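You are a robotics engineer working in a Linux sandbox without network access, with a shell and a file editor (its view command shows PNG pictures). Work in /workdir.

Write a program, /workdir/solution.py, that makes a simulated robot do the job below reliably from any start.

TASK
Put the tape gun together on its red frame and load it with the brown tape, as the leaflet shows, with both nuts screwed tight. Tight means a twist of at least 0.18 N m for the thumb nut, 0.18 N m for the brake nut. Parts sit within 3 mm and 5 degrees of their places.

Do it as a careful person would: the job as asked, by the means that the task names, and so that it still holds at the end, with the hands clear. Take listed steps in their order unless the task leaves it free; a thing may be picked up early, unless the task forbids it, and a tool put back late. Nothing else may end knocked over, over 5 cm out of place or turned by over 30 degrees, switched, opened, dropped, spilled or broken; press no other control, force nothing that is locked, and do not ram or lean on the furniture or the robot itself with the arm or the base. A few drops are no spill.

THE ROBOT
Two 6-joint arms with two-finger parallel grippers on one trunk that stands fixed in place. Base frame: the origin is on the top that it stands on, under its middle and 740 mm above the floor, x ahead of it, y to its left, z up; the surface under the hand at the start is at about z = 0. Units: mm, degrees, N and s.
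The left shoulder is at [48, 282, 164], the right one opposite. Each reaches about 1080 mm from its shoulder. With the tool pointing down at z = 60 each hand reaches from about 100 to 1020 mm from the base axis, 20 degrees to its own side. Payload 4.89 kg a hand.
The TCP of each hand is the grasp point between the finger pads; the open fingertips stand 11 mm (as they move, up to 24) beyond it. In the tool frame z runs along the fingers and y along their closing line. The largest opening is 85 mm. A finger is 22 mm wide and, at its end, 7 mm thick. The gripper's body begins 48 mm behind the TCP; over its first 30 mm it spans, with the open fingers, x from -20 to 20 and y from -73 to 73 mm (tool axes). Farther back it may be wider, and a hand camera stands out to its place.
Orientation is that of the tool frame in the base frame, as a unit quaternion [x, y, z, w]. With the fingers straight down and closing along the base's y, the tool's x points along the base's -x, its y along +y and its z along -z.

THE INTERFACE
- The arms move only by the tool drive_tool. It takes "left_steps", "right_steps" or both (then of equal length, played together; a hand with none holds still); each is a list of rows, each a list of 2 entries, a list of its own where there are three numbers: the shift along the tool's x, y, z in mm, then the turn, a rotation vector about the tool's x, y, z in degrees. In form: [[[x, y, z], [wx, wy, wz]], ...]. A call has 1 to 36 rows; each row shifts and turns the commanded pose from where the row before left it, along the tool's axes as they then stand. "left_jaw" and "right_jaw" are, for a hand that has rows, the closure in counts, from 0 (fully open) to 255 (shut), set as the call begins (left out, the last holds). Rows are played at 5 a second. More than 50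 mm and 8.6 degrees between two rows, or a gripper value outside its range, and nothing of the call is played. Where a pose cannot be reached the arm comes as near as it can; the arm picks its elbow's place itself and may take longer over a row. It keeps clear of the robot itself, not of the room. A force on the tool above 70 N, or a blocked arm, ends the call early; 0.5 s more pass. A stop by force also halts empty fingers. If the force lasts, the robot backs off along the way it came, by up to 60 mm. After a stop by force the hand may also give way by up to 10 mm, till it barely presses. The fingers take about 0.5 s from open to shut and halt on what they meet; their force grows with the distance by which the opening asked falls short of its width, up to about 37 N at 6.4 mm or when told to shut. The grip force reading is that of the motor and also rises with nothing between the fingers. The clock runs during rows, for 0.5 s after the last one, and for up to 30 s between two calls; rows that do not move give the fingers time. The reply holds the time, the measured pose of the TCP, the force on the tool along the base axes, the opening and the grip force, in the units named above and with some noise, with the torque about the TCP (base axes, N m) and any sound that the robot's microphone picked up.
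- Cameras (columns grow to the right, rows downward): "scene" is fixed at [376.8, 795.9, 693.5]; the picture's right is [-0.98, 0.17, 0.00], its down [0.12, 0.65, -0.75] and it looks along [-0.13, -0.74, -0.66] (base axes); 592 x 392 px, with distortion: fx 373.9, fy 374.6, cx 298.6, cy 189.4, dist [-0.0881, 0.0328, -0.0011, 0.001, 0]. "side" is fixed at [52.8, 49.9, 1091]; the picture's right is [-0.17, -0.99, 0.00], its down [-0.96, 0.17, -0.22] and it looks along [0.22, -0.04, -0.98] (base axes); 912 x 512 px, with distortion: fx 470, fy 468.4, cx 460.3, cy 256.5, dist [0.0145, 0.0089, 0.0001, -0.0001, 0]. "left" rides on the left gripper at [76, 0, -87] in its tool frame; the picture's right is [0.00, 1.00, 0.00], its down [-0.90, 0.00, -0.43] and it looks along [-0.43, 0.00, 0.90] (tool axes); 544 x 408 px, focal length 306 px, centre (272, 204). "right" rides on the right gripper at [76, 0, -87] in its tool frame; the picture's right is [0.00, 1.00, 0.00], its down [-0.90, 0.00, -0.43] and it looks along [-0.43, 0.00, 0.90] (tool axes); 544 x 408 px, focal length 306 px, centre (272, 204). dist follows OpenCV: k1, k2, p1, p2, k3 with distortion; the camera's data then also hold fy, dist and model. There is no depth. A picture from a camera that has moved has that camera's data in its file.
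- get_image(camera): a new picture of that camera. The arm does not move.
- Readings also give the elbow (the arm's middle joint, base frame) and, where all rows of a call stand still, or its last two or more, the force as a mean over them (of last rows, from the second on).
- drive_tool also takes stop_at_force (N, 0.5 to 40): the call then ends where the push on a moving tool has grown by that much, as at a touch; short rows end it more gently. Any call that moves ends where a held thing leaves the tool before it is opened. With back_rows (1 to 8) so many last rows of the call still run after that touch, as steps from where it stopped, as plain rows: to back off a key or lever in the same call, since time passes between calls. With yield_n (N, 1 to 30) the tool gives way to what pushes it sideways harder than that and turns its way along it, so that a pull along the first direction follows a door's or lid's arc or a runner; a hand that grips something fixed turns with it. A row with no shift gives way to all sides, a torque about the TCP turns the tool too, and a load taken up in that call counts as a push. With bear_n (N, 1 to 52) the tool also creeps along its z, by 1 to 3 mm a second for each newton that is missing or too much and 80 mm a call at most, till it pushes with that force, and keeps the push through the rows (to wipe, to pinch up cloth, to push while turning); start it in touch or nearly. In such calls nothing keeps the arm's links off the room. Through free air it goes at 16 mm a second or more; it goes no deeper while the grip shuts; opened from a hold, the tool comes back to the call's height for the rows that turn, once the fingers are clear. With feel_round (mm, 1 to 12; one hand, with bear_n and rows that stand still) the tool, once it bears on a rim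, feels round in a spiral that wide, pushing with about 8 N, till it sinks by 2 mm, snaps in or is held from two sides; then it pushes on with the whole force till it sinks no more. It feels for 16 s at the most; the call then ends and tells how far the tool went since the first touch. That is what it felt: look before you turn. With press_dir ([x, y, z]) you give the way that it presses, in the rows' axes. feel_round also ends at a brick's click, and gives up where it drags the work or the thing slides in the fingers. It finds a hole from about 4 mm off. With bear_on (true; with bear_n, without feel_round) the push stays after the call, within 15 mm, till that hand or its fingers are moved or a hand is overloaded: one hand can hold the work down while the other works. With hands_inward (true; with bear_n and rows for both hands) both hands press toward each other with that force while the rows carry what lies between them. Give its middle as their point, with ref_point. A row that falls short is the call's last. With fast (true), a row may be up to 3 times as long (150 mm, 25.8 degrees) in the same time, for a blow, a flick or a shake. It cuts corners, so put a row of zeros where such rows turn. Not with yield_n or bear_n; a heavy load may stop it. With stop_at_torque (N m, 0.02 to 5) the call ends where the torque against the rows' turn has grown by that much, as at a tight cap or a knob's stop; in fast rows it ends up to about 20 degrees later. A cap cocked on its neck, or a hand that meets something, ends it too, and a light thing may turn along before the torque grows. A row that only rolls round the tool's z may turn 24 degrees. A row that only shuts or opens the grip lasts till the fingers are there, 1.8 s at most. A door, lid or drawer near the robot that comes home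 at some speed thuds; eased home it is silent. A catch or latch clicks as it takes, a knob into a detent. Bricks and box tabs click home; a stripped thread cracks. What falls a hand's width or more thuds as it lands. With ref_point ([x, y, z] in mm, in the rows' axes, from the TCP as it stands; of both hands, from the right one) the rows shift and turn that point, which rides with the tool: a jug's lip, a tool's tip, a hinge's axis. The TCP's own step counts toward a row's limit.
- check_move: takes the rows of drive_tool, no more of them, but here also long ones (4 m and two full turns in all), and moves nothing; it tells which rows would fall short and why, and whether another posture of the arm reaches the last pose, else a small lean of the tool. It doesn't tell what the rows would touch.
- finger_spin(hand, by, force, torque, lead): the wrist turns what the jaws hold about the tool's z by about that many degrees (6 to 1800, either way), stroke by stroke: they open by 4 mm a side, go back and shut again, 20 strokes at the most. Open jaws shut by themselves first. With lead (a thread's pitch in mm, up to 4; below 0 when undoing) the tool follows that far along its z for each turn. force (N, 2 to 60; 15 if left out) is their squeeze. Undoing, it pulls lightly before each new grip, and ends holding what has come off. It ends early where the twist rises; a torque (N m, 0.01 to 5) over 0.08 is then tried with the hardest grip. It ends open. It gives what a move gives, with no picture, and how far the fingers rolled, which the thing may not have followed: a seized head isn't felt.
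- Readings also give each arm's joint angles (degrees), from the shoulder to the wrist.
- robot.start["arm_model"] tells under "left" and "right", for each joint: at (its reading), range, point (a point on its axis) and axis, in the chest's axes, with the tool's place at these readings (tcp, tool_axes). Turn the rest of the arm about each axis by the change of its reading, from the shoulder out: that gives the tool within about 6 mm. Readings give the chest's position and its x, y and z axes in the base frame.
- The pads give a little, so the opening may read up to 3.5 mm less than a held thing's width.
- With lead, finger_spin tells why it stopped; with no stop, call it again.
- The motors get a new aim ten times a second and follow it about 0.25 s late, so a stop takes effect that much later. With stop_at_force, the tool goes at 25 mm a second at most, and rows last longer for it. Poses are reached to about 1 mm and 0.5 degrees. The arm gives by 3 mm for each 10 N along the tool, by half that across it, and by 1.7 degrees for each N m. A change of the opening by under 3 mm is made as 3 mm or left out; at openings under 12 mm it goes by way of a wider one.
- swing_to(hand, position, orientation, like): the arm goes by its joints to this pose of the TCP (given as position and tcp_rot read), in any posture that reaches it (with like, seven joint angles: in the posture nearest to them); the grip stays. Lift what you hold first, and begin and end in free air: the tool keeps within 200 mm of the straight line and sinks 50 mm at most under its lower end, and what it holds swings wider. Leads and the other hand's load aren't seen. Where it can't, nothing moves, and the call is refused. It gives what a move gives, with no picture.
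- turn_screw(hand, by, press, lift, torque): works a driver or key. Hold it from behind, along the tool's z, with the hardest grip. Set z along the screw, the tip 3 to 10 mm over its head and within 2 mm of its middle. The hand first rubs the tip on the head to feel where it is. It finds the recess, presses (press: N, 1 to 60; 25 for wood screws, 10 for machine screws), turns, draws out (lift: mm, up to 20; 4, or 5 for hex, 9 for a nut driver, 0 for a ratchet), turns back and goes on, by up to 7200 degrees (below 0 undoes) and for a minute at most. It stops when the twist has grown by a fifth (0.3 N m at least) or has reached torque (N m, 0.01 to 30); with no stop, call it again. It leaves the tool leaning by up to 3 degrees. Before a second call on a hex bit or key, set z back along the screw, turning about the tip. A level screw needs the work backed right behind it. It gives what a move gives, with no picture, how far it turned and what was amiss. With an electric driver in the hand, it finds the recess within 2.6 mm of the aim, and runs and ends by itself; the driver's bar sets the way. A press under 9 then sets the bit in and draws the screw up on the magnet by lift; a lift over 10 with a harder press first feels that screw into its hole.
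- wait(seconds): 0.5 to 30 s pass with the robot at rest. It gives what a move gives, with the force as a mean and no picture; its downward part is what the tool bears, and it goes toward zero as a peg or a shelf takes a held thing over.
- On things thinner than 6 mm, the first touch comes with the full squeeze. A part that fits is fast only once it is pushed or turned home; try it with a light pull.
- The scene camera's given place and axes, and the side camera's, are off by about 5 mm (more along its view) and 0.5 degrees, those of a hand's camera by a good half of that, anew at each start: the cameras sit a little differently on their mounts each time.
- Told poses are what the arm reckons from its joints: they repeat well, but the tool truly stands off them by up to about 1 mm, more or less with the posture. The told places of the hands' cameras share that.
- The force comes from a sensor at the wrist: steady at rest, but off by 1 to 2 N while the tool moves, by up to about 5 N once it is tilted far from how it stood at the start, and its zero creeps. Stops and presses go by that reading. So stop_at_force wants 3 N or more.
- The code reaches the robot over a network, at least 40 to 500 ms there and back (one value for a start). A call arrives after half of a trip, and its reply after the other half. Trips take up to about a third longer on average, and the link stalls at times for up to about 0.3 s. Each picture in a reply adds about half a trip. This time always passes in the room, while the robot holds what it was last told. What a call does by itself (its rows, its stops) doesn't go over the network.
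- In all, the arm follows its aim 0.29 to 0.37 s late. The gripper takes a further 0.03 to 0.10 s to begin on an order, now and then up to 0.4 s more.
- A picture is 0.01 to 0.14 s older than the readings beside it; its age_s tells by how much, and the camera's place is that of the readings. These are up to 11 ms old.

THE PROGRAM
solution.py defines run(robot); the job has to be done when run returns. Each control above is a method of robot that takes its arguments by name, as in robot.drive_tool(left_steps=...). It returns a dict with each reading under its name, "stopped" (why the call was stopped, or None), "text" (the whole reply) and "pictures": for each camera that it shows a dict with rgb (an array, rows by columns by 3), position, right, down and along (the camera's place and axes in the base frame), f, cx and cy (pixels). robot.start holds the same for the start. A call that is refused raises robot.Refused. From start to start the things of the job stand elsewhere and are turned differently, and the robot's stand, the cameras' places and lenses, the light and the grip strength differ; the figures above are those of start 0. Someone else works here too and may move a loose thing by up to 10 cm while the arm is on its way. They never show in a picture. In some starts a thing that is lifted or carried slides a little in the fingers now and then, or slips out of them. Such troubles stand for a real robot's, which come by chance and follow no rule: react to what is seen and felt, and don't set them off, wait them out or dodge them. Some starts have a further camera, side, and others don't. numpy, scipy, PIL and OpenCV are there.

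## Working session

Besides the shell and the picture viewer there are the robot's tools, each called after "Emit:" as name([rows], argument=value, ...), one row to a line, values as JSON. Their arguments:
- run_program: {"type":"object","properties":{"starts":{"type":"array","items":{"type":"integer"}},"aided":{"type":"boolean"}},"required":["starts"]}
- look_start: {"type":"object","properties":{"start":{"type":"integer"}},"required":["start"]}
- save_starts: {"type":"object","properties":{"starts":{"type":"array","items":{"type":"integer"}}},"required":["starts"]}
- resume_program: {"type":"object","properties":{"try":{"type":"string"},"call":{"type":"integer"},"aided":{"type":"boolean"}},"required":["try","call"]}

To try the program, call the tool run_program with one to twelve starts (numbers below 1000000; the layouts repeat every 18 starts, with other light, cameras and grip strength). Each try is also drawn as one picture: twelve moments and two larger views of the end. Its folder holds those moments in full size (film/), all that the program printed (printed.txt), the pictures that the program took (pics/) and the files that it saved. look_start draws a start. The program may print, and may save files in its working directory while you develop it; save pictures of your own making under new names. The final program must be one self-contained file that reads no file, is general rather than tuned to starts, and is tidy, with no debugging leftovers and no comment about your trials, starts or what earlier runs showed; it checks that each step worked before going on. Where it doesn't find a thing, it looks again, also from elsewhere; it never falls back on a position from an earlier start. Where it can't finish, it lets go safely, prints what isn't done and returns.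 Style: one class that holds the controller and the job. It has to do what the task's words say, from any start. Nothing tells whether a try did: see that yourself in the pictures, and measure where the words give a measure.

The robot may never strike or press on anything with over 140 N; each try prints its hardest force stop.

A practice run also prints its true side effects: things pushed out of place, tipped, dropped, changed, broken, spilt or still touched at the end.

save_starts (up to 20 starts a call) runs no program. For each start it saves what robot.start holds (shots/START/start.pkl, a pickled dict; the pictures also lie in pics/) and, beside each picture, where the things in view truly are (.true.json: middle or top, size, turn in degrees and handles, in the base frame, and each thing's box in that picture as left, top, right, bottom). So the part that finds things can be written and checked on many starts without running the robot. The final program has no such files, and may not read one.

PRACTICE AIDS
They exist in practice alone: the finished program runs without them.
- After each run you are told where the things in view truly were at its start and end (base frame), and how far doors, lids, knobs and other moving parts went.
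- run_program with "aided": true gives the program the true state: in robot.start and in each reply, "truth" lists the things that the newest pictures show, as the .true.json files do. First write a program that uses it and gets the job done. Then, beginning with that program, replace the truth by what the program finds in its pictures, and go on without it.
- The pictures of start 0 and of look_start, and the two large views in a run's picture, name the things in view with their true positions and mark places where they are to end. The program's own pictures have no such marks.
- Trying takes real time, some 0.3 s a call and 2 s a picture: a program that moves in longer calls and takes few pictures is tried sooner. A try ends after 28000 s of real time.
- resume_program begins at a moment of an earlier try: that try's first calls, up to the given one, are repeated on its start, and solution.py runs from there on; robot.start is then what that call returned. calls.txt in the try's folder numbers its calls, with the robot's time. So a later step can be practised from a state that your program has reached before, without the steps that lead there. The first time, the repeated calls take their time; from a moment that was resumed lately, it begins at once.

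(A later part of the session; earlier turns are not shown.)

```bash
cd /workdir; sed -n 1,420p dev/job.py
```

```text
# ---------------------------------------------------------------- the job

HOME = np.array([0.0, 330.0, 450.0, 0.0, 0.0, 0.0])
PARKS = [np.array([heading, reach, height, 0.0, 0.0, 0.0]) for reach, height in ((330, 450), (200, 680), (380, 620))
         for heading in range(-90, 91, 15)]
# Stances from which the left hand's camera takes in the table; the right hand's are their mirror images.
OUTLOOKS = np.array([[(-3, 337, 450, 3, 0, 0), (-2, 376, 450, 2, 25, 0), (-31, 477, 450, 31, 15, 0), (-50, 330, 450, 50, 25, 0)],
                     [(-10, 350, 400, -50, 20, 0), (-20, 400, 400, 90, 10, 0), (-50, 450, 420, -20, 25, 0), (-10, 380, 400, -110, 10, 0)]], float)
# How high above the table a hand stays, and the room left round a load whose place in the fingers is known or in doubt (mm).
EMPTY_HEIGHT, CARRY_HEIGHT, LOAD_MARGIN, DOUBT_MARGIN = 66.0, 14.0, 8.0, 35.0
RELEASE, FOUND, TWIST, ATTEMPTS = 9.0, 0.85, 0.25, 20
# How far a fit may move a thing, along and about x, y and z.
ON_TABLE, ANYHOW, ON_PIN = (8, 8, 0.06, 0.01, 0.01, 12), (6, 6, 5, 8, 8, 10), (1, 1, 3, 1.5, 1.5, 4)
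IN_CRADLE, AS_GRASPED, SLID = (1.2, 1.2, 0.005, 0.001, 0.001, 0.5), (0.4, 0.4, 0.2, 0.3, 0.15, 0.5), (2, 0.4, 2, 0.4, 1.5, 0.5)

Load = namedtuple('Load', 'name pose width margin')
Plan = namedtuple('Plan', 'cost hand grasp width opening place')


class TapeGunJob:
    """Finds the parts with the hand cameras and stacks them on the frame, one hand at a time."""

    def __init__(self, robot):
        self.robot, self.reply = robot, robot.start
        self.base = {hand: np.array(robot.start['arm_model'][hand]['point'][0][:2], float) for hand in SIDE}
        self.aim = {hand: self.tool(hand) for hand in SIDE}
        self.mount = dict.fromkeys(SIDE, CAMERA_MOUNT)
        self.places = {}        # poses of the things that stand somewhere known
        self.lost = {}          # for parts that went missing, where they last were
        self.edges = []         # the table's edges: axis, sign, distance and whether a wall stands there
        self.load = {}          # for a hand that holds a part: what it is and how it sits in the tool's frame
        self.barred = []        # hands and tool poses that proved of no use
        self.done = []
        self.random = np.random.default_rng(0)

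    # ------------------------------------------------------------ driving

    def tool(self, hand):
        pose = rigid(self.reply[hand + '_position'])
        pose[:3, :3] = Rotation.from_quat(self.reply[hand + '_tcp_rot']).as_matrix()
        return pose

    def opening(self, hand):
        return self.reply[hand + '_grip_width']

    def rows(self, hand, poses):
        steps = [inverse(before) @ after for before, after in zip([self.aim[hand], *poses], poses)]
        return {hand + '_steps': [[step[:3, 3].tolist(), turn_of(step).tolist()] for step in steps]}

    def reachable(self, hand, poses):
        chosen = np.unique(np.linspace(0, len(poses) - 1, 36).round().astype(int))
        return 'every row is in reach' in self.robot.check_move(**self.rows(hand, [poses[k] for k in chosen]))['text']

    def drive(self, hand, poses, **options):
        """Drives through poses and tells whether the hand came to the last one."""
        poses = [*poses, poses[-1]]
        for chunk in np.array_split(poses, -(-len(poses) // 36)):
            self.reply = self.robot.drive_tool(**self.rows(hand, list(chunk)), **options)
            miss, (distance, angle) = inverse(chunk[-1]) @ self.tool(hand), apart(chunk[-1], self.tool(hand))
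            share = 1.0 if self.reply['stopped'] or distance > 1.2 or angle > 0.7 else 0.3
            self.aim[hand] = chunk[-1] @ rigid(share * miss[:3, 3], share * turn_of(miss))
            if hand in self.load and self.opening(hand) < self.load[hand].width - 4:
                self.lost[self.load.pop(hand).name] = self.tool(hand)[:3, 3]
                self.jaws(hand, self.opening(hand) + RELEASE)   # the fingers may have shut on a pin
                raise RuntimeError('a part slipped out of the fingers')
            if self.reply['stopped'] or distance > 6:
                return False
        return True

    def move(self, hand, pose, step=20):
        """Goes straight through free air to a pose."""
        for _ in range(2):
            if not self.drive(hand, straight(self.aim[hand], pose, step)):
                raise RuntimeError('the hand was held up')
            if apart(self.tool(hand), pose)[0] < 1.2:
                break

    def lower(self, hand, pose, force=8, via=()):
        """Goes slowly toward a pose until the hand feels a touch, and tells how far above the pose it ended."""
        for corners in ([*via, pose], [pose]):
            poses = [step for start, end in zip([self.aim[hand], *corners], corners) for step in straight(start, end, 3, gently=False)]
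            arrived = self.drive(hand, poses, stop_at_force=force)
            short = self.tool(hand)[2, 3] - pose[2, 3]
            if not arrived or short < 2:
                break
        return short

    def jaws(self, hand, opening):
        counts = np.interp(opening, (0, 10.5, 21.3, 31.3, 42.4, 64.5, 85.3), (255, 224, 192, 160, 128, 64, 0))
        self.drive(hand, [self.aim[hand]] * 5, **{hand + '_jaw': int(round(counts))})

    # ------------------------------------------------------------ keeping clear

    def bulk(self, hand, poses, opening, loaded=False):
        """The arm's links, the room in its joints and balls that fill the arm and, if so asked, its load."""
        links, room = skeleton(self.base[hand], SIDE[hand], poses)
        balls = hand_balls(opening)
        if loaded and hand in self.load:
            points = carry(self.load[hand].pose, SHAPES[self.load[hand].name]['points'][::5])
            balls = np.concatenate([balls, np.c_[points, np.full(len(points), self.load[hand].margin)]])
        return links, room, arm_balls(links, poses, balls)

    def room(self, hand, links, room, balls):
        """What the arm has to spare, at each pose, toward itself, the robot's fixed parts, the walls and the leaflet."""
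        foot = np.r_[self.base[OTHER[hand]], 0, self.base[OTHER[hand]], SHOULDER_Z, 66]
        spare = [3 * room, capsule_gaps(balls[:, 27:], links[:, :3]).min((1, 2)) - 30,
                 capsule_gaps(balls, MAST[None]).min((1, 2)) - 10, capsule_gaps(balls, foot[None, None]).min((1, 2)) - 22,
                 (balls[:, :FIRST_HAND_BALL, 2] - balls[:, :FIRST_HAND_BALL, 3]).min(1) - 20]
        spare += [(distance - sign * balls[..., axis] - balls[..., 3]).min(1) - 22 for axis, sign, distance, wall in self.edges if wall]
        if 'leaflet' in self.places:
            spare.append(2 * (shape_gaps(SHAPES['leaflet'], self.places['leaflet'], balls).min(1) - 14))
        return np.min(spare, 0)

    def gaps(self, balls, ignore=()):
        """The gap from each set of balls to the things on the table."""
        return np.min([np.full(len(balls), 40.0)] + [shape_gaps(SHAPES[name], pose, balls).min(1)
                                                     for name, pose in self.places.items() if name not in ignore], 0)

    def gap_between_arms(self, hand, balls, other_pose):
        other = OTHER[hand]
        return capsule_gaps(balls, arm_capsules(self.base[other], SIDE[other], other_pose)[None]).min((1, 2))

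    def floor(self, hand):
        return CARRY_HEIGHT if hand in self.load else EMPTY_HEIGHT

    def above(self, hand, pose):
        """A tool pose, raised until the hand and its load are above whatever stands near them."""
        balls = self.bulk(hand, pose[None], self.opening(hand), loaded=True)[2][0, FIRST_HAND_BALL:]
        tops = [heights(SHAPES[name], place)[1] + 14 for name, place in self.places.items()
                if name != 'leaflet' and shape_gaps(SHAPES[name], place, balls).min() < 20]
        return raised(pose, max(max([self.floor(hand), *tops]) - (balls[:, 2] - balls[:, 3]).min(), 0))

    def rise(self, hand):
        pose = self.above(hand, self.aim[hand])
        if pose[2, 3] > self.aim[hand][2, 3] + 2:
            self.move(hand, pose, 14)

    def ways(self, start, goal, loaded):
        """Corner stances of ways between two stances, the plainest first; a load stays low for as long as it can."""
        def at(stance, height):
            return np.r_[stance[:2], height, stance[3:]]

        low, top = sorted((start[2], goal[2]))
        if loaded and top > low + 20:
            shares = np.linspace(1, 0, 13) if start[2] == low else np.linspace(0, 1, 13)
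            for share, height in itertools.chain(*(itertools.product(chunk, (low, low + 45)) for chunk in np.array_split(shares, 2))):
                via = start + share * (goal - start)
                before, after = (height, top) if start[2] == low else (top, height)
                yield [start, at(start, before), at(via, before), at(via, after), at(goal, after), goal]
        yield [start, goal]
        for height in (top, top + 25, top + 60, top + 130, 450, (low + top) / 2):
            yield [start, at(start, height), at(goal, height), goal]
        for spread in np.linspace(0.2, 2, 200):
            via = (start + goal) / 2 + spread * self.random.normal(0, (20, 90, 0, 30, 8, 0))
            via[2] = self.random.uniform(low, top + 150 * spread)
            yield [start, at(start, self.random.choice((start[2], via[2]))), via, at(goal, self.random.choice((goal[2], via[2]))), goal]

    def travel(self, hand, pose):
        """Takes a hand to a pose by a way that keeps clear of everything known."""
        base, side, refusals = self.base[hand], SIDE[hand], 0
        for corners in self.ways(stance_of(base, side, self.aim[hand]), stance_of(base, side, pose), hand in self.load):
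            poses = stance_path(base, side, corners, 28 if hand in self.load else 40)
            links, room, balls = self.bulk(hand, poses, self.opening(hand), loaded=True)
            spare = np.min([self.room(hand, links, room, balls), 3 * (self.gaps(balls[:, FIRST_WRIST_BALL:]) - 12),
                            self.gap_between_arms(hand, balls, self.tool(OTHER[hand])) - 24,
                            3 * ((balls[..., 2] - balls[..., 3]).min(1) - self.floor(hand) + 6)], 0)
            gone = np.r_[0, norm(np.diff(poses[:, :3, 3], axis=0), axis=1).cumsum()]
            wanted = np.minimum(0, np.minimum(spare[0] + gone / 3, spare[-1] + (gone[-1] - gone) / 3) - 3)
            if (spare < wanted).any():
                continue
            if self.reachable(hand, poses):
                if not self.drive(hand, list(poses)):
                    raise RuntimeError('the arm was held up on its way')
                if apart(self.tool(hand), pose)[0] > 1.2:
                    self.move(hand, pose)
                return
            refusals += 1
            if refusals > 8:
                break
        self.barred.append((hand, pose))
        raise RuntimeError('there is no clear way')

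    def parks(self, hand, poses):
        """Poses at which the other hand leaves this one room at the poses, the best first."""
        other, present = OTHER[hand], self.tool(OTHER[hand])
        spots = tool_poses(self.base[other], SIDE[other], PARKS)
        spots = [*spots[self.room(other, *self.bulk(other, spots, 85)) > 5], *[present] * int(present[2, 3] > 400)]
        balls = self.bulk(hand, np.array(poses), 60)[2]
        gaps = [self.gap_between_arms(hand, balls, spot).min() for spot in spots]
        worth = [min(gap, 70) - apart(present, spot)[0] / 40 for gap, spot in zip(gaps, spots)]
        return [spots[k] for k in np.argsort(worth)[::-1] if gaps[k] > 26]

    def make_room(self, hand, poses):
        other = OTHER[hand]
        for spot in self.parks(hand, poses)[:4]:
            with suppress(RuntimeError):
                return self.travel(other, spot) if apart(self.tool(other), spot)[0] > 5 else None
        raise RuntimeError('the other arm cannot make room')

    # ------------------------------------------------------------ seeing

    def look(self, hand):
        self.reply = self.robot.wait(seconds=0.5)
        picture = self.robot.get_image(camera=hand)['pictures'][hand]
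        tool = self.tool(hand)
        told = Rotation.from_matrix(np.array([picture['right'], picture['down'], picture['along']]).T)
        tool[:3, :3] = told.as_matrix() @ CAMERA_MOUNT[:3, :3].T
        view = {'rgb': picture['rgb'], 'image': cv2.GaussianBlur(picture['rgb'].astype(np.float32), (0, 0), 0.6) / 50,
                'focal': picture['f'], 'centre': np.array([picture['cx'], picture['cy']]) - 0.5,
                'edges': edge_maps(picture['rgb']), 'hand': hand, 'tool': tool, 'fingers': finger_solids(self.opening(hand))}
        own, other = (arm_capsules(self.base[side], SIDE[side], self.tool(side)) for side in (hand, OTHER[hand]))
        feet = [(*base, 0, 78) for base in self.base.values()]
        view['robot'] = np.r_[capsule_balls(np.r_[own[:6], other, MAST]), feet] + (0, 0, 0, 6)
        return self.read(view)

    def read(self, view):
        """Adds to a view its camera's pose, the pixels that show the table's top or things on it, and their colours."""
        view['camera'] = view['tool'] @ self.mount[view['hand']]
        things = [(view['fingers'], view['tool'])]
        things += [(SHAPES['leaflet']['solids'], self.places['leaflet'])] if 'leaflet' in self.places else []
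        view['free'] = open_ground(view, things, view['robot'], self.edges)
        view['colours'] = colours(view, view['free'])
        return view

    def covers(self, view, name):
        """The things that may hide a thing in a view, as solids and poses in the camera's frame."""
        seen = inverse(view['camera'])
        things = {other: pose for other, pose in self.places.items() if other not in (name, 'board', 'rest', 'leaflet')}
        things.update((load.name, view['tool'] @ load.pose) for load in self.load.values() if load.name != name)
        return [(view['fingers'], seen @ view['tool'])] + [(SHAPES[other]['solids'], seen @ pose) for other, pose in things.items()]

    def unmasked(self, view, name):
        """A view less the pixels that other known things of a part's colour take up."""
        free = view['free'].copy()
        for other, pose in self.places.items():
            if other != name and COLOURS.get(other) == COLOURS[name]:
                window, mask, _ = silhouette(view, SHAPES[other], pose)
                free[window] &= cv2.dilate(mask, np.ones((5, 5))) == 0 if mask.size else True
        return {**view, 'free': free}

    def refine(self, name, views, pose, spread, reaches=(6, 4, 3, 2, 1.5), axes=np.eye(4)):
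        """A thing's pose fitted to its edges in the views, and the share of them that matches."""
        pivot = axes.copy()
        pivot[:3, 3] = carry(pose, SHAPES[name]['centre'])
        sights = [(view, inverse(view['camera']), self.covers(view, name)) for view in views]

        def moved(values):
            return pivot @ rigid(values[:3], values[3:]) @ inverse(pivot) @ pose

        def scenes(values):
            return [(view, SHAPES[name], seen @ moved(values), covers) for view, seen, covers in sights]

        values, matched = fit(scenes, spread, reaches)
        return moved(values), matched

    def score(self, name, views, pose):
        """How well the views show a part at a pose, by its colour and by its edges: about 1.7 at best."""
        shape, total, weight = SHAPES[name], 0.0, 0.1
        for view in views:
            colour, share = contrast(view, shape, pose, COLOURS[name])
            if share:
                total += share * (colour + edge_scores(view, shape, pose, np.zeros((1, 2)))[0][0])
                weight += share
        return float(total / weight)

    def best_fit(self, name, views, guesses, spread):
        poses = [self.refine(name, views, pose, spread)[0] for pose in guesses]
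        return max(((pose, self.score(name, views, pose)) for pose in poses), key=lambda item: item[1], default=(None, 0.0))

    def footing(self, name, pose):
        """How far a part at a pose is above whatever is under it or, if negative, sunk into it."""
        points = carry(pose, SHAPES[name]['points'][::2])
        gap = min(self.gaps(np.c_[points, np.zeros(len(points))][None], (name,))[0], points[:, 2].min())
        return min(gap, 0) if name == 'cheek bar' and abs(gap - 12) < 1 else gap

    def guesses(self, name, view, ups):
        """Rough poses at which a part, with one of the directions pointing up, would explain a patch of its colour."""
        shape, part = SHAPES[name], PARTS[name]
        for (middle, area), up, height in itertools.product(blobs(view, part.colour), ups, (0, 12, 16, 68)):
            rest = raised(resting(name, up), height)
            point = ground(view, middle, carry(rest, shape['centre'])[2])
            held_up = height == 0 or (name, height) == ('cheek bar', 12) or self.gaps(np.array([[[*point[:2], height, 0]]]), (name,))[0] < 8
            on_table = all(sign * point[axis] < distance for axis, sign, distance, _ in self.edges)
            if held_up and on_table and self.gaps(np.r_[point, 0][None, None], (name,))[0] > 1:
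                turns = range(0, part.repeat if abs(up[2]) == 1 else 360, 15)
                poses = [cover_blob(view, shape, upright(0, 0, 0, turn) @ rest, middle, area) for turn in turns]
                slid = [slide_onto_edges(view, shape, pose, 16) for pose in poses if pose is not None]
                yield from (pose for pose, _ in sorted(slid, key=lambda item: -item[1])[:4])

    def find(self, name, views, ranks=3, spreads=(ON_TABLE,), known=()):
        """The likeliest pose of a loose part in the views and its score; plain poses and known ones are favoured."""
        shape, views = SHAPES[name], [self.unmasked(view, name) for view in views]
        ups = [up for ups in PARTS[name].rests[:ranks] for up in ups]
        guesses = sorted((pose for view in views for pose in self.guesses(name, view, ups)), key=lambda pose: -self.score(name, views, pose))
        found = []
        for k, guess in enumerate([*known, *distinct(shape, guesses, 3 + 2 * len(ups), 6)]):
            for spread in spreads:
                pose, matched = self.refine(name, views, guess, spread)
                score = self.score(name, views, pose) - min(0.06 * max(abs(self.footing(name, pose)) - 2, 0), 0.3)
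                favour = 0.1 * (k < len(known)) + 0.08 * (spread == ON_TABLE) + 0.04 * (tilt_of(pose) < 1)
                found.append((score + 0.5 * matched + favour, pose, score))
        return max(found, key=lambda item: item[0], default=(0, None, 0))[1:]

    def viewpoints(self, hand, point, distance):
        """Clear tool poses from which a hand's camera shows a point, in the order of their roll."""
        behind = rigid((distance * 0.225 - 76, 0, 87 - distance * 0.975))
        poses = np.array([upright(*point, yaw) @ POINTING_DOWN @ rigid(turn=(0, pitch, 0)) @ behind
                          for yaw in range(-180, 180, 20) for pitch in (0, 22, -15)])
        links, room, balls = self.bulk(hand, poses, 85)
        poses = poses[(self.room(hand, links, room, balls) > 15) & (self.gaps(balls[:, FIRST_WRIST_BALL:]) > 20)]
        return sorted(poses, key=lambda pose: stance_of(self.base[hand], SIDE[hand], pose)[3])

    def views_from(self, hand, poses):
        """Views from those of the poses that a hand can get to."""
        views = []
        for pose in poses:
            with suppress(RuntimeError):
                self.make_room(hand, [pose])
                self.travel(hand, pose)
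                if self.opening(hand) < 80:
                    self.jaws(hand, 85)
                views.append(self.look(hand))
        return views

    def views_of(self, point, distance, shares):
        """Views of a point from the sides that lie at these shares of the way round it."""
        hand, poses = max(((hand, self.viewpoints(hand, point, distance)) for hand in SIDE), key=lambda item: len(item[1]))
        return self.views_from(hand, [poses[int(share * len(poses))] for share in shares if poses])

    def outlooks(self, stances):
        """Views of the table with both hands."""
        views = []
        for hand, side in SIDE.items():
            poses = tool_poses(self.base[hand], side, stances * (side, 1, 1, side, 1, side))
            views += self.views_from(hand, poses[self.room(hand, *self.bulk(hand, poses, 85)) > 0])
        return views

    # ------------------------------------------------------------ knowing where things are

    def survey(self):
        for hand in SIDE:
            self.travel(hand, tool_poses(self.base[hand], SIDE[hand], HOME)[0])
        views = []
        for stances in OUTLOOKS:
            views += self.outlooks(stances)
            frame, score = best_place(views, 'red', 16, [(PLATE, 1), (BOARD, -1)], np.ma.mean)
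            if score > 0.35:
                break
        else:
            raise RuntimeError('the red frame is nowhere to be seen')
        leaflet, score = best_place(views, 'any', 0, LEAFLET_FRONT, np.ma.min)
        if score > 0.55:
            self.places['leaflet'] = leaflet
        views = [self.read(view) for view in views]
        self.edges = [(axis, sign, *table_edge(views, axis, sign, sign * frame[axis, 3] + 150))
                      for axis, sign in ((0, 1), (1, 1), (1, -1))] + [(0, -1, 50, False)]
        self.places['frame'] = self.places['board'] = self.refine('frame', views, frame, ON_TABLE, (8, 6, 4, 3, 2))[0]
        for hand in reversed(SIDE):
            self.calibrate(hand, [view for view in views if view['hand'] == hand])
        views = [self.read(view) for view in views]
        for name in sorted(PARTS, key=lambda name: -SHAPES[name]['radius']):
            pose, score = self.find(name, views, ranks=1)
            if score > FOUND:
                self.note(name, pose)
            else:
                self.lost[name] = None

    def calibrate(self, hand, far_views):
        """Finds how a hand's camera sits on its mount, from views of the bare frame from several sides."""
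        frame = self.places['frame']
        poses = self.viewpoints(hand, carry(frame, (-10, 30, 45)), 240)
        views = far_views + self.views_from(hand, [poses[round(share * (len(poses) - 1))] for share in np.linspace(0, 1, 5) if poses])

        def scenes(values):
            mount, place = CAMERA_MOUNT @ rigid(values[:3], values[3:6]), frame @ upright(*values[6:10])
            return [(view, FRAME, inverse(rigid(sway) @ view['tool'] @ mount) @ place, [(view['fingers'], inverse(mount))])
                    for view, sway in zip(views, values[10:].reshape(-1, 3))]

        spread = [3, 3, 4, 0.4, 0.4, 0.4, 5, 5, 0.1, 2] + [0.3] * 3 * len(views)
        values, matched = fit(scenes, spread, (10, 8, 6, 4, 3, 2, 1.5, 1.5))
        if matched < 0.4:
            raise RuntimeError(f'the {hand} camera does not show the frame well enough')
        self.mount[hand] = CAMERA_MOUNT @ rigid(values[:3], values[3:6])
        self.places['frame'] = self.places['board'] = frame @ upright(*values[6:10])

    def seat(self, name):
        return self.places['frame'] @ rigid(PARTS[name].seat)

    def is_on_pin(self, name):
        local, part = inverse(self.seat(name)) @ self.places[name], PARTS[name]
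        return norm(local[:2, 3]) < 4 and tilt_of(local) < 12 and -6 < local[2, 3] < part.pin - part.seat[2]

    def loose(self):
        return [name for name in PARTS if name in self.places and name not in self.done and not self.is_on_pin(name)]

    def note(self, name, pose):
        self.places[name] = pose
        self.lost.pop(name, None)
        if name == 'cheek bar' and 'rest' not in self.places and abs(pose[2, 3] - 12) < 1:
            self.places['rest'] = raised(pose, -12)

    def lose(self, name):
        self.lost[name] = carry(self.places.pop(name), SHAPES[name]['centre'])

    def follow_frame(self, view):
        """Brings the frame and what is on it up to date, as the hand that took the view has them."""
        fits = [self.refine('frame', [view], self.places['frame'], IN_CRADLE, reaches) for reaches in ((3, 2, 1.5), (8, 6, 4, 3, 2, 1.5))]
        frame, matched = max(fits, key=lambda item: item[1])
        if matched < 0.4:
            self.barred.append((view['hand'], view['tool']))
            raise RuntimeError('the frame does not show where it was')
        shift = frame @ inverse(self.places['frame'])
        self.places.update({name: shift @ self.places[name] for name in ('frame', *self.done)})

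    def sight(self, name, view):
        """Finds a loose part in a close view, where it was or wherever it is now, and tells whether it shows."""
        known, centre = self.places[name], carry(self.places[name], SHAPES[name]['centre'])
        pose, score = self.find(name, [view], known=[known, upright(*centre, 180) @ rigid(-centre) @ known])
```

```bash
cd /workdir; sed -n 420,845p dev/job.py
```

```text
        pose, score = self.find(name, [view], known=[known, upright(*centre, 180) @ rigid(-centre) @ known])
        if score > FOUND:
            self.note(name, nearest_twin(name, pose, known))
        else:
            self.lose(name)
        return score > FOUND

    def review(self, view, but=None):
        """Checks on the loose parts that a view ought to show well."""
        for name in self.loose():
            shape, pose, clean = SHAPES[name], self.places[name], self.unmasked(view, name)
            seen_at = inverse(view['camera']) @ pose
            shown, whole = (len(visible_edges(shape, seen_at, view, covers)) for covers in (self.covers(view, name), ()))
            if name != but and norm(seen_at[:3, 3]) < 420 and shown > 0.7 * whole and contrast(clean, shape, pose, COLOURS[name])[1] > 0.6:
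                if self.score(name, [clean], pose) < FOUND:
                    self.sight(name, view)

    def find_on_pin(self, name, views):
        """The likeliest pose of a part on its pin in the views, and its score."""
        part = PARTS[name]
        guesses = [raised(self.seat(name), height) @ upright(0, 0, 0, turn) for height in range(0, part.pin - part.seat[2] - 3, 4)
                   for turn in (range(0, 90, 10) if part.repeat == 90 else (0,))]
        return self.best_fit(name, views, sorted(guesses, key=lambda pose: -self.score(name, views, pose))[:3], ON_PIN)

    def study(self, name, pose):
        """Looks closely, from three sides, at where a lost part seems to be, and notes how it lies."""
        self.places[name] = pose
        views = self.views_of(carry(pose, SHAPES[name]['centre']), 230, (0.25, 0.5, 0.75))
        del self.places[name]
        pose, score = self.find(name, views, spreads=(ON_TABLE, ANYHOW))
        if score > FOUND:
            self.note(name, pose)

    def searches(self):
        """Sets of views in which to look for lost parts: first where they last were, then all over the table."""
        for point in [point for point in self.lost.values() if point is not None]:
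            yield self.views_of((*point[:2], 20), 340, (0.3, 0.7))
        for stances in OUTLOOKS:
            yield self.outlooks(stances + self.random.normal(0, (5, 25, 0, 20, 0, 0), stances.shape))

    def search(self, due):
        """Looks for all lost parts; the one that is due next may have dropped onto its pin."""
        for views in self.searches():
            for view in views:
                self.review(view)
            for name in list(self.lost):
                pose, score = self.find(name, views)
                threaded, threaded_score = self.find_on_pin(name, views) if name == due else (None, 0)
                if threaded_score > max(score, FOUND):
                    self.note(name, threaded)
                elif score > 0.7 * FOUND:
                    self.study(name, pose)
            if not self.lost:
                return
        self.lost.clear()

    # ------------------------------------------------------------ choosing a grasp

    def station_costs(self, hand, poses, openings, name, solid):
        """How awkward it is to work the jaws on a part at each tool pose, coming and going; infinite if it cannot be done.

        The open hand must clear the part itself only if that is `solid`."""
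        empty = self.bulk(hand, np.concatenate([retreat(pose) for pose in poses]), openings[0])
        loaded = self.bulk(hand, np.array([raised(pose, height) for pose in poses for height in (0, 12, 26, 55, 100)]), openings[1])
        shut = loaded[2][:, FIRST_WRIST_BALL:]
        gaps = np.min([self.gaps(empty[2][:, FIRST_WRIST_BALL:], () if solid else (name,)), self.gaps(shut, (name,)),
                       12 * (shut[..., 2] - shut[..., 3]).min(1)], 0).reshape(-1, 5).min(1)
        spare = np.minimum(self.room(hand, *empty), self.room(hand, *loaded)).reshape(-1, 5).min(1)
        rolls = np.array([stance_of(self.base[hand], SIDE[hand], pose)[3] for pose in poses])
        barred = [any(other == hand and norm((pose - spot)[:2, 3]) < 25 and apart(pose, spot)[1] < 20
                      for other, spot in self.barred) for pose in poses]
        costs = 3 * np.maximum(10 - gaps, 0) + 0.6 * np.maximum(35 - spare, 0) + 0.05 * np.abs(rolls)
        return np.where((spare < 0) | (gaps < 0.5) | barred, np.inf, costs)

    def holds(self, name, grasp, flip, pitch, place):
        """The twins of a part as it lies and the grasps on them from which the hand can stand it at a place and rise from it."""
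        holds = [(twin, grasp_pose(name, grasp, flip, pitch, self.places[name] @ twin, place)) for twin in twins(name)]
        holds = [(twin, pose) for twin, pose in holds if pose is not None and abs(pitch) <= grasp.pitch]
        if holds:
            balls = hand_balls(grasp.width + RELEASE)
            leaving = np.array([np.c_[carry(pose, balls[:, :3]), balls[:, 3]] for pose in retreat(place @ holds[0][1])])
            return holds if shape_gaps(SHAPES[name], place, leaving).min() > 0.5 else []
        return []

    def plans(self, name, places, pitches):
        """Ways to take a part and stand it at one of the places, which differ only in their turn; the cheapest first."""
        plans = []
        for (order, grasp), flip, pitch in itertools.product(enumerate(PARTS[name].grasps), (1, -1), pitches):
            if grasp.tipping and places[0, 2, 3] > 14 and tilt_of(places[0]) < 1:
                continue
            holds, costs_there = self.holds(name, grasp, flip, pitch, places[0]), {}
            for hand, margin in itertools.product(SIDE if holds else (), (22, 11)):
                opening = min(grasp.width + margin, 85)
                picks = [self.places[name] @ twin @ pose for twin, pose in holds]
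                here = self.station_costs(hand, picks, (opening, grasp.width), name, solid=True)
                for k in np.argsort(here)[:min(3, np.isfinite(here).sum())]:
                    twin, pose = holds[k]
                    key = hand, *np.round(pose[:3, 3])
                    if key not in costs_there:
                        costs_there[key] = self.station_costs(hand, places @ pose, (grasp.width + RELEASE, grasp.width), name, solid=False)
                    slant = max(abs(pitch), 180 - tilt_of(picks[k]))
                    holes_hidden = name == 'pistol grip' and flip < 0
                    cost = here[k] + costs_there[key].min() + 0.6 * slant + 1.8 * (22 - margin) + 30 * order + 25 * holes_hidden
                    plans.append(Plan(cost, hand, twin @ pose, grasp.width, opening, places[costs_there[key].argmin()] @ inverse(twin)))
        return sorted((plan for plan in plans if np.isfinite(plan.cost)), key=lambda plan: plan.cost)

    def seats(self, name):
        return self.seat(name) @ np.array([upright(0, 0, 0, turn) for turn in range(0, 360, PARTS[name].repeat)])

    def free_spots(self, name, near, up):
        """For a few spots on the table with much room all round, the poses at which a part can rest there with a direction up."""
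        spots = np.array([(x, y, 10, SHAPES[name]['radius']) for x in range(160, 560, 40) for y in range(-320, 321, 40)], float)
        clear = np.min([norm(spots[:, :2] - base, axis=1) - 290 for base in self.base.values()] +
                       [distance - sign * spots[:, axis] - 130 for axis, sign, distance, _ in self.edges], 0) > 0
        gaps = np.min([self.gaps(spots[:, None], (name,))] +
                      [shape_gaps(SHAPES[other], raised(self.seat(other), -PARTS[other].seat[2]), spots) for other in PARTS], 0)
        order = np.argsort(norm(spots[:, :2] - near[:2], axis=1) - 10 * gaps)
        chosen = distinct(SHAPES[name], [rigid((*spots[k, :2], 0)) for k in order if clear[k] and gaps[k] > 5], 4, 70)
        return [spot @ np.array([upright(0, 0, 0, turn) for turn in range(0, 360, 15)]) @ resting(name, up) for spot in chosen]

    def stations(self, name, plan):
        return [raised(pose @ plan.grasp, height) for pose in (self.places[name], plan.place) for height in (0, 110)]

    def goals(self, name, aside):
        """Where to take a part and with what pitches of the hand: to its seat, else nearer to upright, else to a handier spot."""
        if not aside:
            yield self.seats(name), (0,)
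            yield self.seats(name), (-12, 12, -24, 24)
        rank, present_up = nearest_rest(name, self.places[name])
        for up in [*itertools.chain(*PARTS[name].rests[:rank]), present_up]:
            for pitches in ((0,), (-15, 15, -30, 30, -45, 45, -60, 60)):
                for places in self.free_spots(name, self.places[name][:3, 3], up):
                    yield places, pitches

    def choose(self, name, aside=False):
        for places, pitches in self.goals(name, aside):
            for plan in self.plans(name, places, pitches)[:20]:
                if self.parks(plan.hand, self.stations(name, plan)):
                    return plan
        return None

    @contextmanager
    def supposing(self, places):
        known, self.places = self.places, places
        try:
            yield
        finally:
            self.places = known

    def obstacle(self, name):
        """A loose part that has to be set aside because it keeps the hands from this one, or this one would touch it or shut it in."""
        seat, others = self.seat(name), [other for other in self.loose() if other != name]
        for other in others:
            points = carry(self.places[other], SHAPES[other]['points'])
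            gap = shape_gaps(SHAPES[name], seat, np.c_[points[:, :2], np.tile((seat[2, 3] + 2, 0), (len(points), 1))]).min()
            if gap < 22 and points[:, 2].max() > seat[2, 3] - 5:
                return other
            if gap < 40:
                with self.supposing({**self.places, name: seat}):
                    plans = self.plans(other, self.seats(other), (0,))
                if (not plans or plans[0].cost > 50) and self.choose(other, aside=True):
                    return other
        if not self.choose(name):
            for other in sorted(others, key=lambda other: apart(self.places[other], self.places[name])[0])[:3]:
                with self.supposing({thing: pose for thing, pose in self.places.items() if thing != other}):
                    if self.choose(name):
                        return other
        return None

    # ------------------------------------------------------------ moving a part

    def approach(self, name, aside):
        """Brings a hand over a part and sees that it is still there; returns the plan for it."""
        for _ in range(4):
            plan, known = self.choose(name, aside), self.places[name]
            if not plan:
                self.barred.clear()
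                self.lose(name)
                raise RuntimeError(f'no hand can get at the {name}')
            hand, pose = plan.hand, known @ plan.grasp
            self.make_room(hand, self.stations(name, plan))
            if self.opening(hand) < 80:
                self.jaws(hand, 85)
            self.travel(hand, raised(self.above(hand, backed(pose)), 24))
            view, before = self.look(hand), dict(self.places)
            if not self.sight(name, view):
                raise RuntimeError(f'the {name} is not where it was')
            self.review(view, but=name)
            if all(shift_of(SHAPES[other], self.places[other], before[other]) < 5 for other in self.loose()):
                return plan
        raise RuntimeError(f'the {name} does not stay in one place')

    def pick_up(self, name, plan):
        hand, pose = plan.hand, self.places[name] @ plan.grasp
        over = raised(backed(pose), self.aim[hand][2, 3] - backed(pose)[2, 3])
        if not self.reachable(hand, [over, *retreat(pose)[2::-1], raised(pose, 60)]):
            self.barred.append((hand, pose))
            raise RuntimeError(f'the hand cannot go down to the {name}')
        self.jaws(hand, plan.opening)
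        self.move(hand, over)
        if self.lower(hand, pose, via=[backed(pose)]) > 2.5:
            self.barred.append((hand, pose))
            raise RuntimeError(f'the fingers met something on the way down to the {name}')
        self.jaws(hand, 0)
        if abs(self.opening(hand) - plan.width) > 4:
            self.jaws(hand, self.opening(hand) + RELEASE)
            self.barred.append((hand, pose))
            raise RuntimeError(f'the fingers did not close on the {name} as they should')
        held = inverse(self.tool(hand)) @ self.places.pop(name)
        held[1, 3] = inverse(plan.grasp)[1, 3]
        self.load[hand] = Load(name, held, self.opening(hand), LOAD_MARGIN)
        self.rise(hand)
        self.check_load(hand, self.look(hand), inverse(plan.grasp))

    def check_load(self, hand, view, wanted):
        """Measures how a part sits in the fingers, and objects if that is far from what is wanted."""
        name, held, width, _ = self.load[hand]
        shape, tool, close = SHAPES[name], view['tool'], {**view, 'free': np.ones_like(view['free'])}
        covers = self.covers(view, name)[:1]
        guesses = [tool @ held, tool @ wanted, *distinct(shape, slides(close, shape, tool @ held, covers), 4, 3)]
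        fits = [self.refine(name, [view], tool @ held, AS_GRASPED, (3, 2, 1.5), tool)]
        fits += [self.refine(name, [view], guess, SLID, (4, 3, 2, 1.5), tool) for guess in guesses]
        worth = [matched + edge_scores(close, shape, pose, np.zeros((1, 2)), covers)[0][0] for pose, matched in fits]
        best = np.argmax([value - 0.1 * (k > 0) - 0.01 * shift_of(shape, fits[k][0], tool @ held) for k, value in enumerate(worth)])
        held = nearest_twin(name, inverse(tool) @ fits[best][0], held) if worth[best] > 0.75 else held
        astray = worth[best] <= 0.75 or norm(carry(held - wanted, shape['centre'])) > 10 or apart(held, wanted)[1] > 10
        self.load[hand] = Load(name, held, width, DOUBT_MARGIN if astray else LOAD_MARGIN)
        if astray:
            raise RuntimeError(f'the {name} has slid too far in the fingers')

    def let_go(self, hand):
        self.move(hand, raised(self.tool(hand), 0.8))
        name, held, _, _ = self.load.pop(hand)
        self.places[name] = self.tool(hand) @ held
        self.jaws(hand, self.opening(hand) + RELEASE)
        self.move(hand, backed(self.aim[hand]), 14)
        self.rise(hand)

    def put_down(self, hand, choices):
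        """Stands a hand's load on the table, at the handiest place of the first set that has one."""
        name, held, width, _ = self.load[hand]
        for places in choices:
            poses, balls = places @ inverse(held), hand_balls(width)
            poses = raised(poses, max(0.3 - (carry(poses[0], balls[:, :3])[:, 2] - balls[:, 3]).min(), 0))
            costs = self.station_costs(hand, poses, (width + RELEASE, width), name, solid=False)
            costs += [0.1 * apart(pose, self.tool(hand))[1] for pose in poses]
            pose = poses[costs.argmin()]
            if np.isfinite(costs.min()) and self.parks(hand, [pose, self.above(hand, pose)]):
                self.make_room(hand, [pose, self.above(hand, pose)])
                self.travel(hand, self.above(hand, pose))
                self.lower(hand, raised(pose, -4), force=6)
                return self.let_go(hand)
        raise RuntimeError(f'there is no room to put the {name} down')

    def put_on_pin(self, name, plan):
        """Threads a held part onto its pin as far as it goes, lets go of it and tells how far above its seat that was."""
        hand, part, wanted = plan.hand, PARTS[name], inverse(plan.grasp)
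        travel, local = part.pin - part.seat[2], inverse(self.seat(name)) @ plan.place

        def target():
            return self.seat(name) @ local @ inverse(self.load[hand].pose)

        def aim():
            view = self.look(hand)
            self.check_load(hand, view, wanted)
            self.follow_frame(view)

        self.travel(hand, self.above(hand, target()))
        for nudge in ((0, 0), (0, 0), (1.6, 0), (-1.6, 0)):
            aim()
            over = raised(target(), travel + 8) @ rigid((*nudge, 0))
            self.move(hand, raised(over, self.aim[hand][2, 3] - over[2, 3]))
            self.move(hand, over)
            short = self.lower(hand, raised(over, -travel - 9.5), part.push) - 1.5
            if short < 9.6:
                break
            if short < travel - 10:
                aim()
                height = (inverse(self.seat(name)) @ self.tool(hand) @ self.load[hand].pose)[2, 3]
                if height < travel - 16:
                    break
            self.move(hand, raised(over, 4))
        else:
            raise RuntimeError(f'the {name} does not go onto its pin')
        self.let_go(hand)
        return short

    def inspect(self, name, hand):
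        """Looks at a part that was let go on its pin, and tells how far above its seat it shows."""
        self.jaws(hand, 85)
        view = self.look(hand)
        self.follow_frame(view)
        pose, score = self.find_on_pin(name, [view])
        if score < 0.8 * FOUND:
            self.lose(name)
            raise RuntimeError(f'the {name} does not show on its pin')
        self.places[name] = pose
        return (inverse(self.seat(name)) @ pose)[2, 3]

    def transfer(self, name, aside):
        """Takes a part to its pin or to a better place on the table, and tells whether it is home."""
        plan = self.approach(name, aside)
        self.pick_up(name, plan)
        if norm((plan.place - self.seat(name))[:2, 3]) > 5:
            self.put_down(plan.hand, [plan.place[None]])
            return False
        felt = self.put_on_pin(name, plan)
        return self.inspect(name, plan.hand) < 3.5 and abs(felt) < 2 and not PARTS[name].lead

    # ------------------------------------------------------------ seating a part

    def hover(self, name, grasp, opening):
        """Brings the handier hand over a part on its pin; returns it and its pose for a grasp on that part at the seat."""
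        choices = []
        for hand, flip in itertools.product(SIDE, (1, -1)):
            poses = self.seats(name) @ grasp_pose(name, grasp, flip, 0, np.eye(4), np.eye(4))
            costs = self.station_costs(hand, poses, (opening, grasp.width), name, solid=False)
            choices += [(cost + 0.1 * sum(apart(pose, self.tool(hand))), hand, pose) for cost, pose in zip(costs, poses)]
        cost, hand, pose = min(choices, key=lambda choice: choice[0])
        if not np.isfinite(cost):
            self.barred.clear()
            raise RuntimeError(f'no hand can get at the {name} on its pin')
        local = inverse(self.seat(name)) @ pose
        self.make_room(hand, [pose, raised(pose, 110)])
        self.travel(hand, self.above(hand, pose))
        self.follow_frame(self.look(hand))
        self.jaws(hand, opening)
        pose = self.seat(name) @ local
        self.move(hand, self.above(hand, pose))
        return hand, pose

    def press(self, name):
        """Presses a part down its pin with the fingertips and checks that it is at its seat's height."""
        (x, opening), top = PARTS[name].press, heights(SHAPES[name], np.eye(4))[1]
        hand, pose = self.hover(name, Grasp((x, 0, top), Y, opening, 0), opening)
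        height = self.lower(hand, raised(pose, -8), force=15) - 8
        self.rise(hand)
        if height < -3:
            self.lose(name)
            raise RuntimeError(f'the {name} is not on its pin')
        self.places[name] = raised(self.seat(name), height) @ turn_toward(self.seat(name), self.places[name])
        if height > 2.5:
            raise RuntimeError(f'the {name} stays {height:.0f} mm above its seat')

    def screw_down(self, name):
        """Turns a nut that sits on its stud until it is tight."""
        part = PARTS[name]
        grasp, height = part.grasps[0]._replace(depth=2.7), (inverse(self.seat(name)) @ self.places[name])[2, 3]
        hand, pose = self.hover(name, grasp, grasp.width + 12)
        if self.lower(hand, raised(pose, np.clip(height, 0, 7))) > 3:
            raise RuntimeError(f'the fingers met something on the way down to the {name}')
        for _ in range(4):
            self.reply = self.robot.finger_spin(hand=hand, by=1800, force=15, torque=TWIST, lead=part.lead)
            self.aim[hand], reason = self.tool(hand), self.reply['stopped']
            if reason:
                break
        self.rise(hand)
        if 'torque asked for' not in (reason or ''):
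            self.inspect(name, hand)
            raise RuntimeError(f'the {name} does not tighten')

    # ------------------------------------------------------------ the whole

    def free_hands(self):
        """Lifts both hands clear and stands on the table what they still hold."""
        for hand in SIDE:
            self.rise(hand)
        for hand, (name, held, _, _) in list(self.load.items()):
            pose = self.tool(hand) @ held
            self.put_down(hand, self.free_spots(name, pose[:3, 3], nearest_rest(name, pose)[1]))

    def advance(self, name):
        """Takes the next step toward fitting a part, and tells whether it is fitted."""
        self.free_hands()
        for _ in range(3):
            if name not in self.places:
                self.lost.setdefault(name, None)
            if self.lost:
                self.search(name)
        if name not in self.places:
            raise LookupError(f'the {name} is nowhere to be seen')
        if not self.is_on_pin(name):
            obstacle = self.obstacle(name)
            return self.transfer(obstacle or name, aside=bool(obstacle))
        if PARTS[name].lead:
            self.screw_down(name)
        self.press(name)
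        return True

    def install(self, name):
        for _ in range(ATTEMPTS):
            try:
                if self.advance(name):
                    self.places[name] = self.seat(name) @ turn_toward(self.seat(name), self.places[name])
                    self.done.append(name)
                    self.barred.clear()
                    return
            except (RuntimeError, self.robot.Refused) as setback:
                print(f'Fitting the {name}: {setback}.')
        raise RuntimeError(f'the {name} could not be fitted')

    def withdraw(self):
        for _ in range(3):
            with suppress(RuntimeError, self.robot.Refused):
                self.free_hands()
                for hand in sorted(SIDE, key=lambda hand: self.tool(hand)[2, 3]):
                    if self.tool(hand)[2, 3] < 300:
                        self.travel(hand, tool_poses(self.base[hand], SIDE[hand], HOME)[0])
                return

    def run(self):
        try:
            self.survey()
            for name in PARTS:
                self.install(name)
        except (RuntimeError, LookupError, self.robot.Refused) as trouble:
            print(f'Stopped: {trouble}. Not fitted: {", ".join(name for name in PARTS if name not in self.done)}.')
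        self.withdraw()


def run(robot):
    TapeGunJob(robot).run()
```

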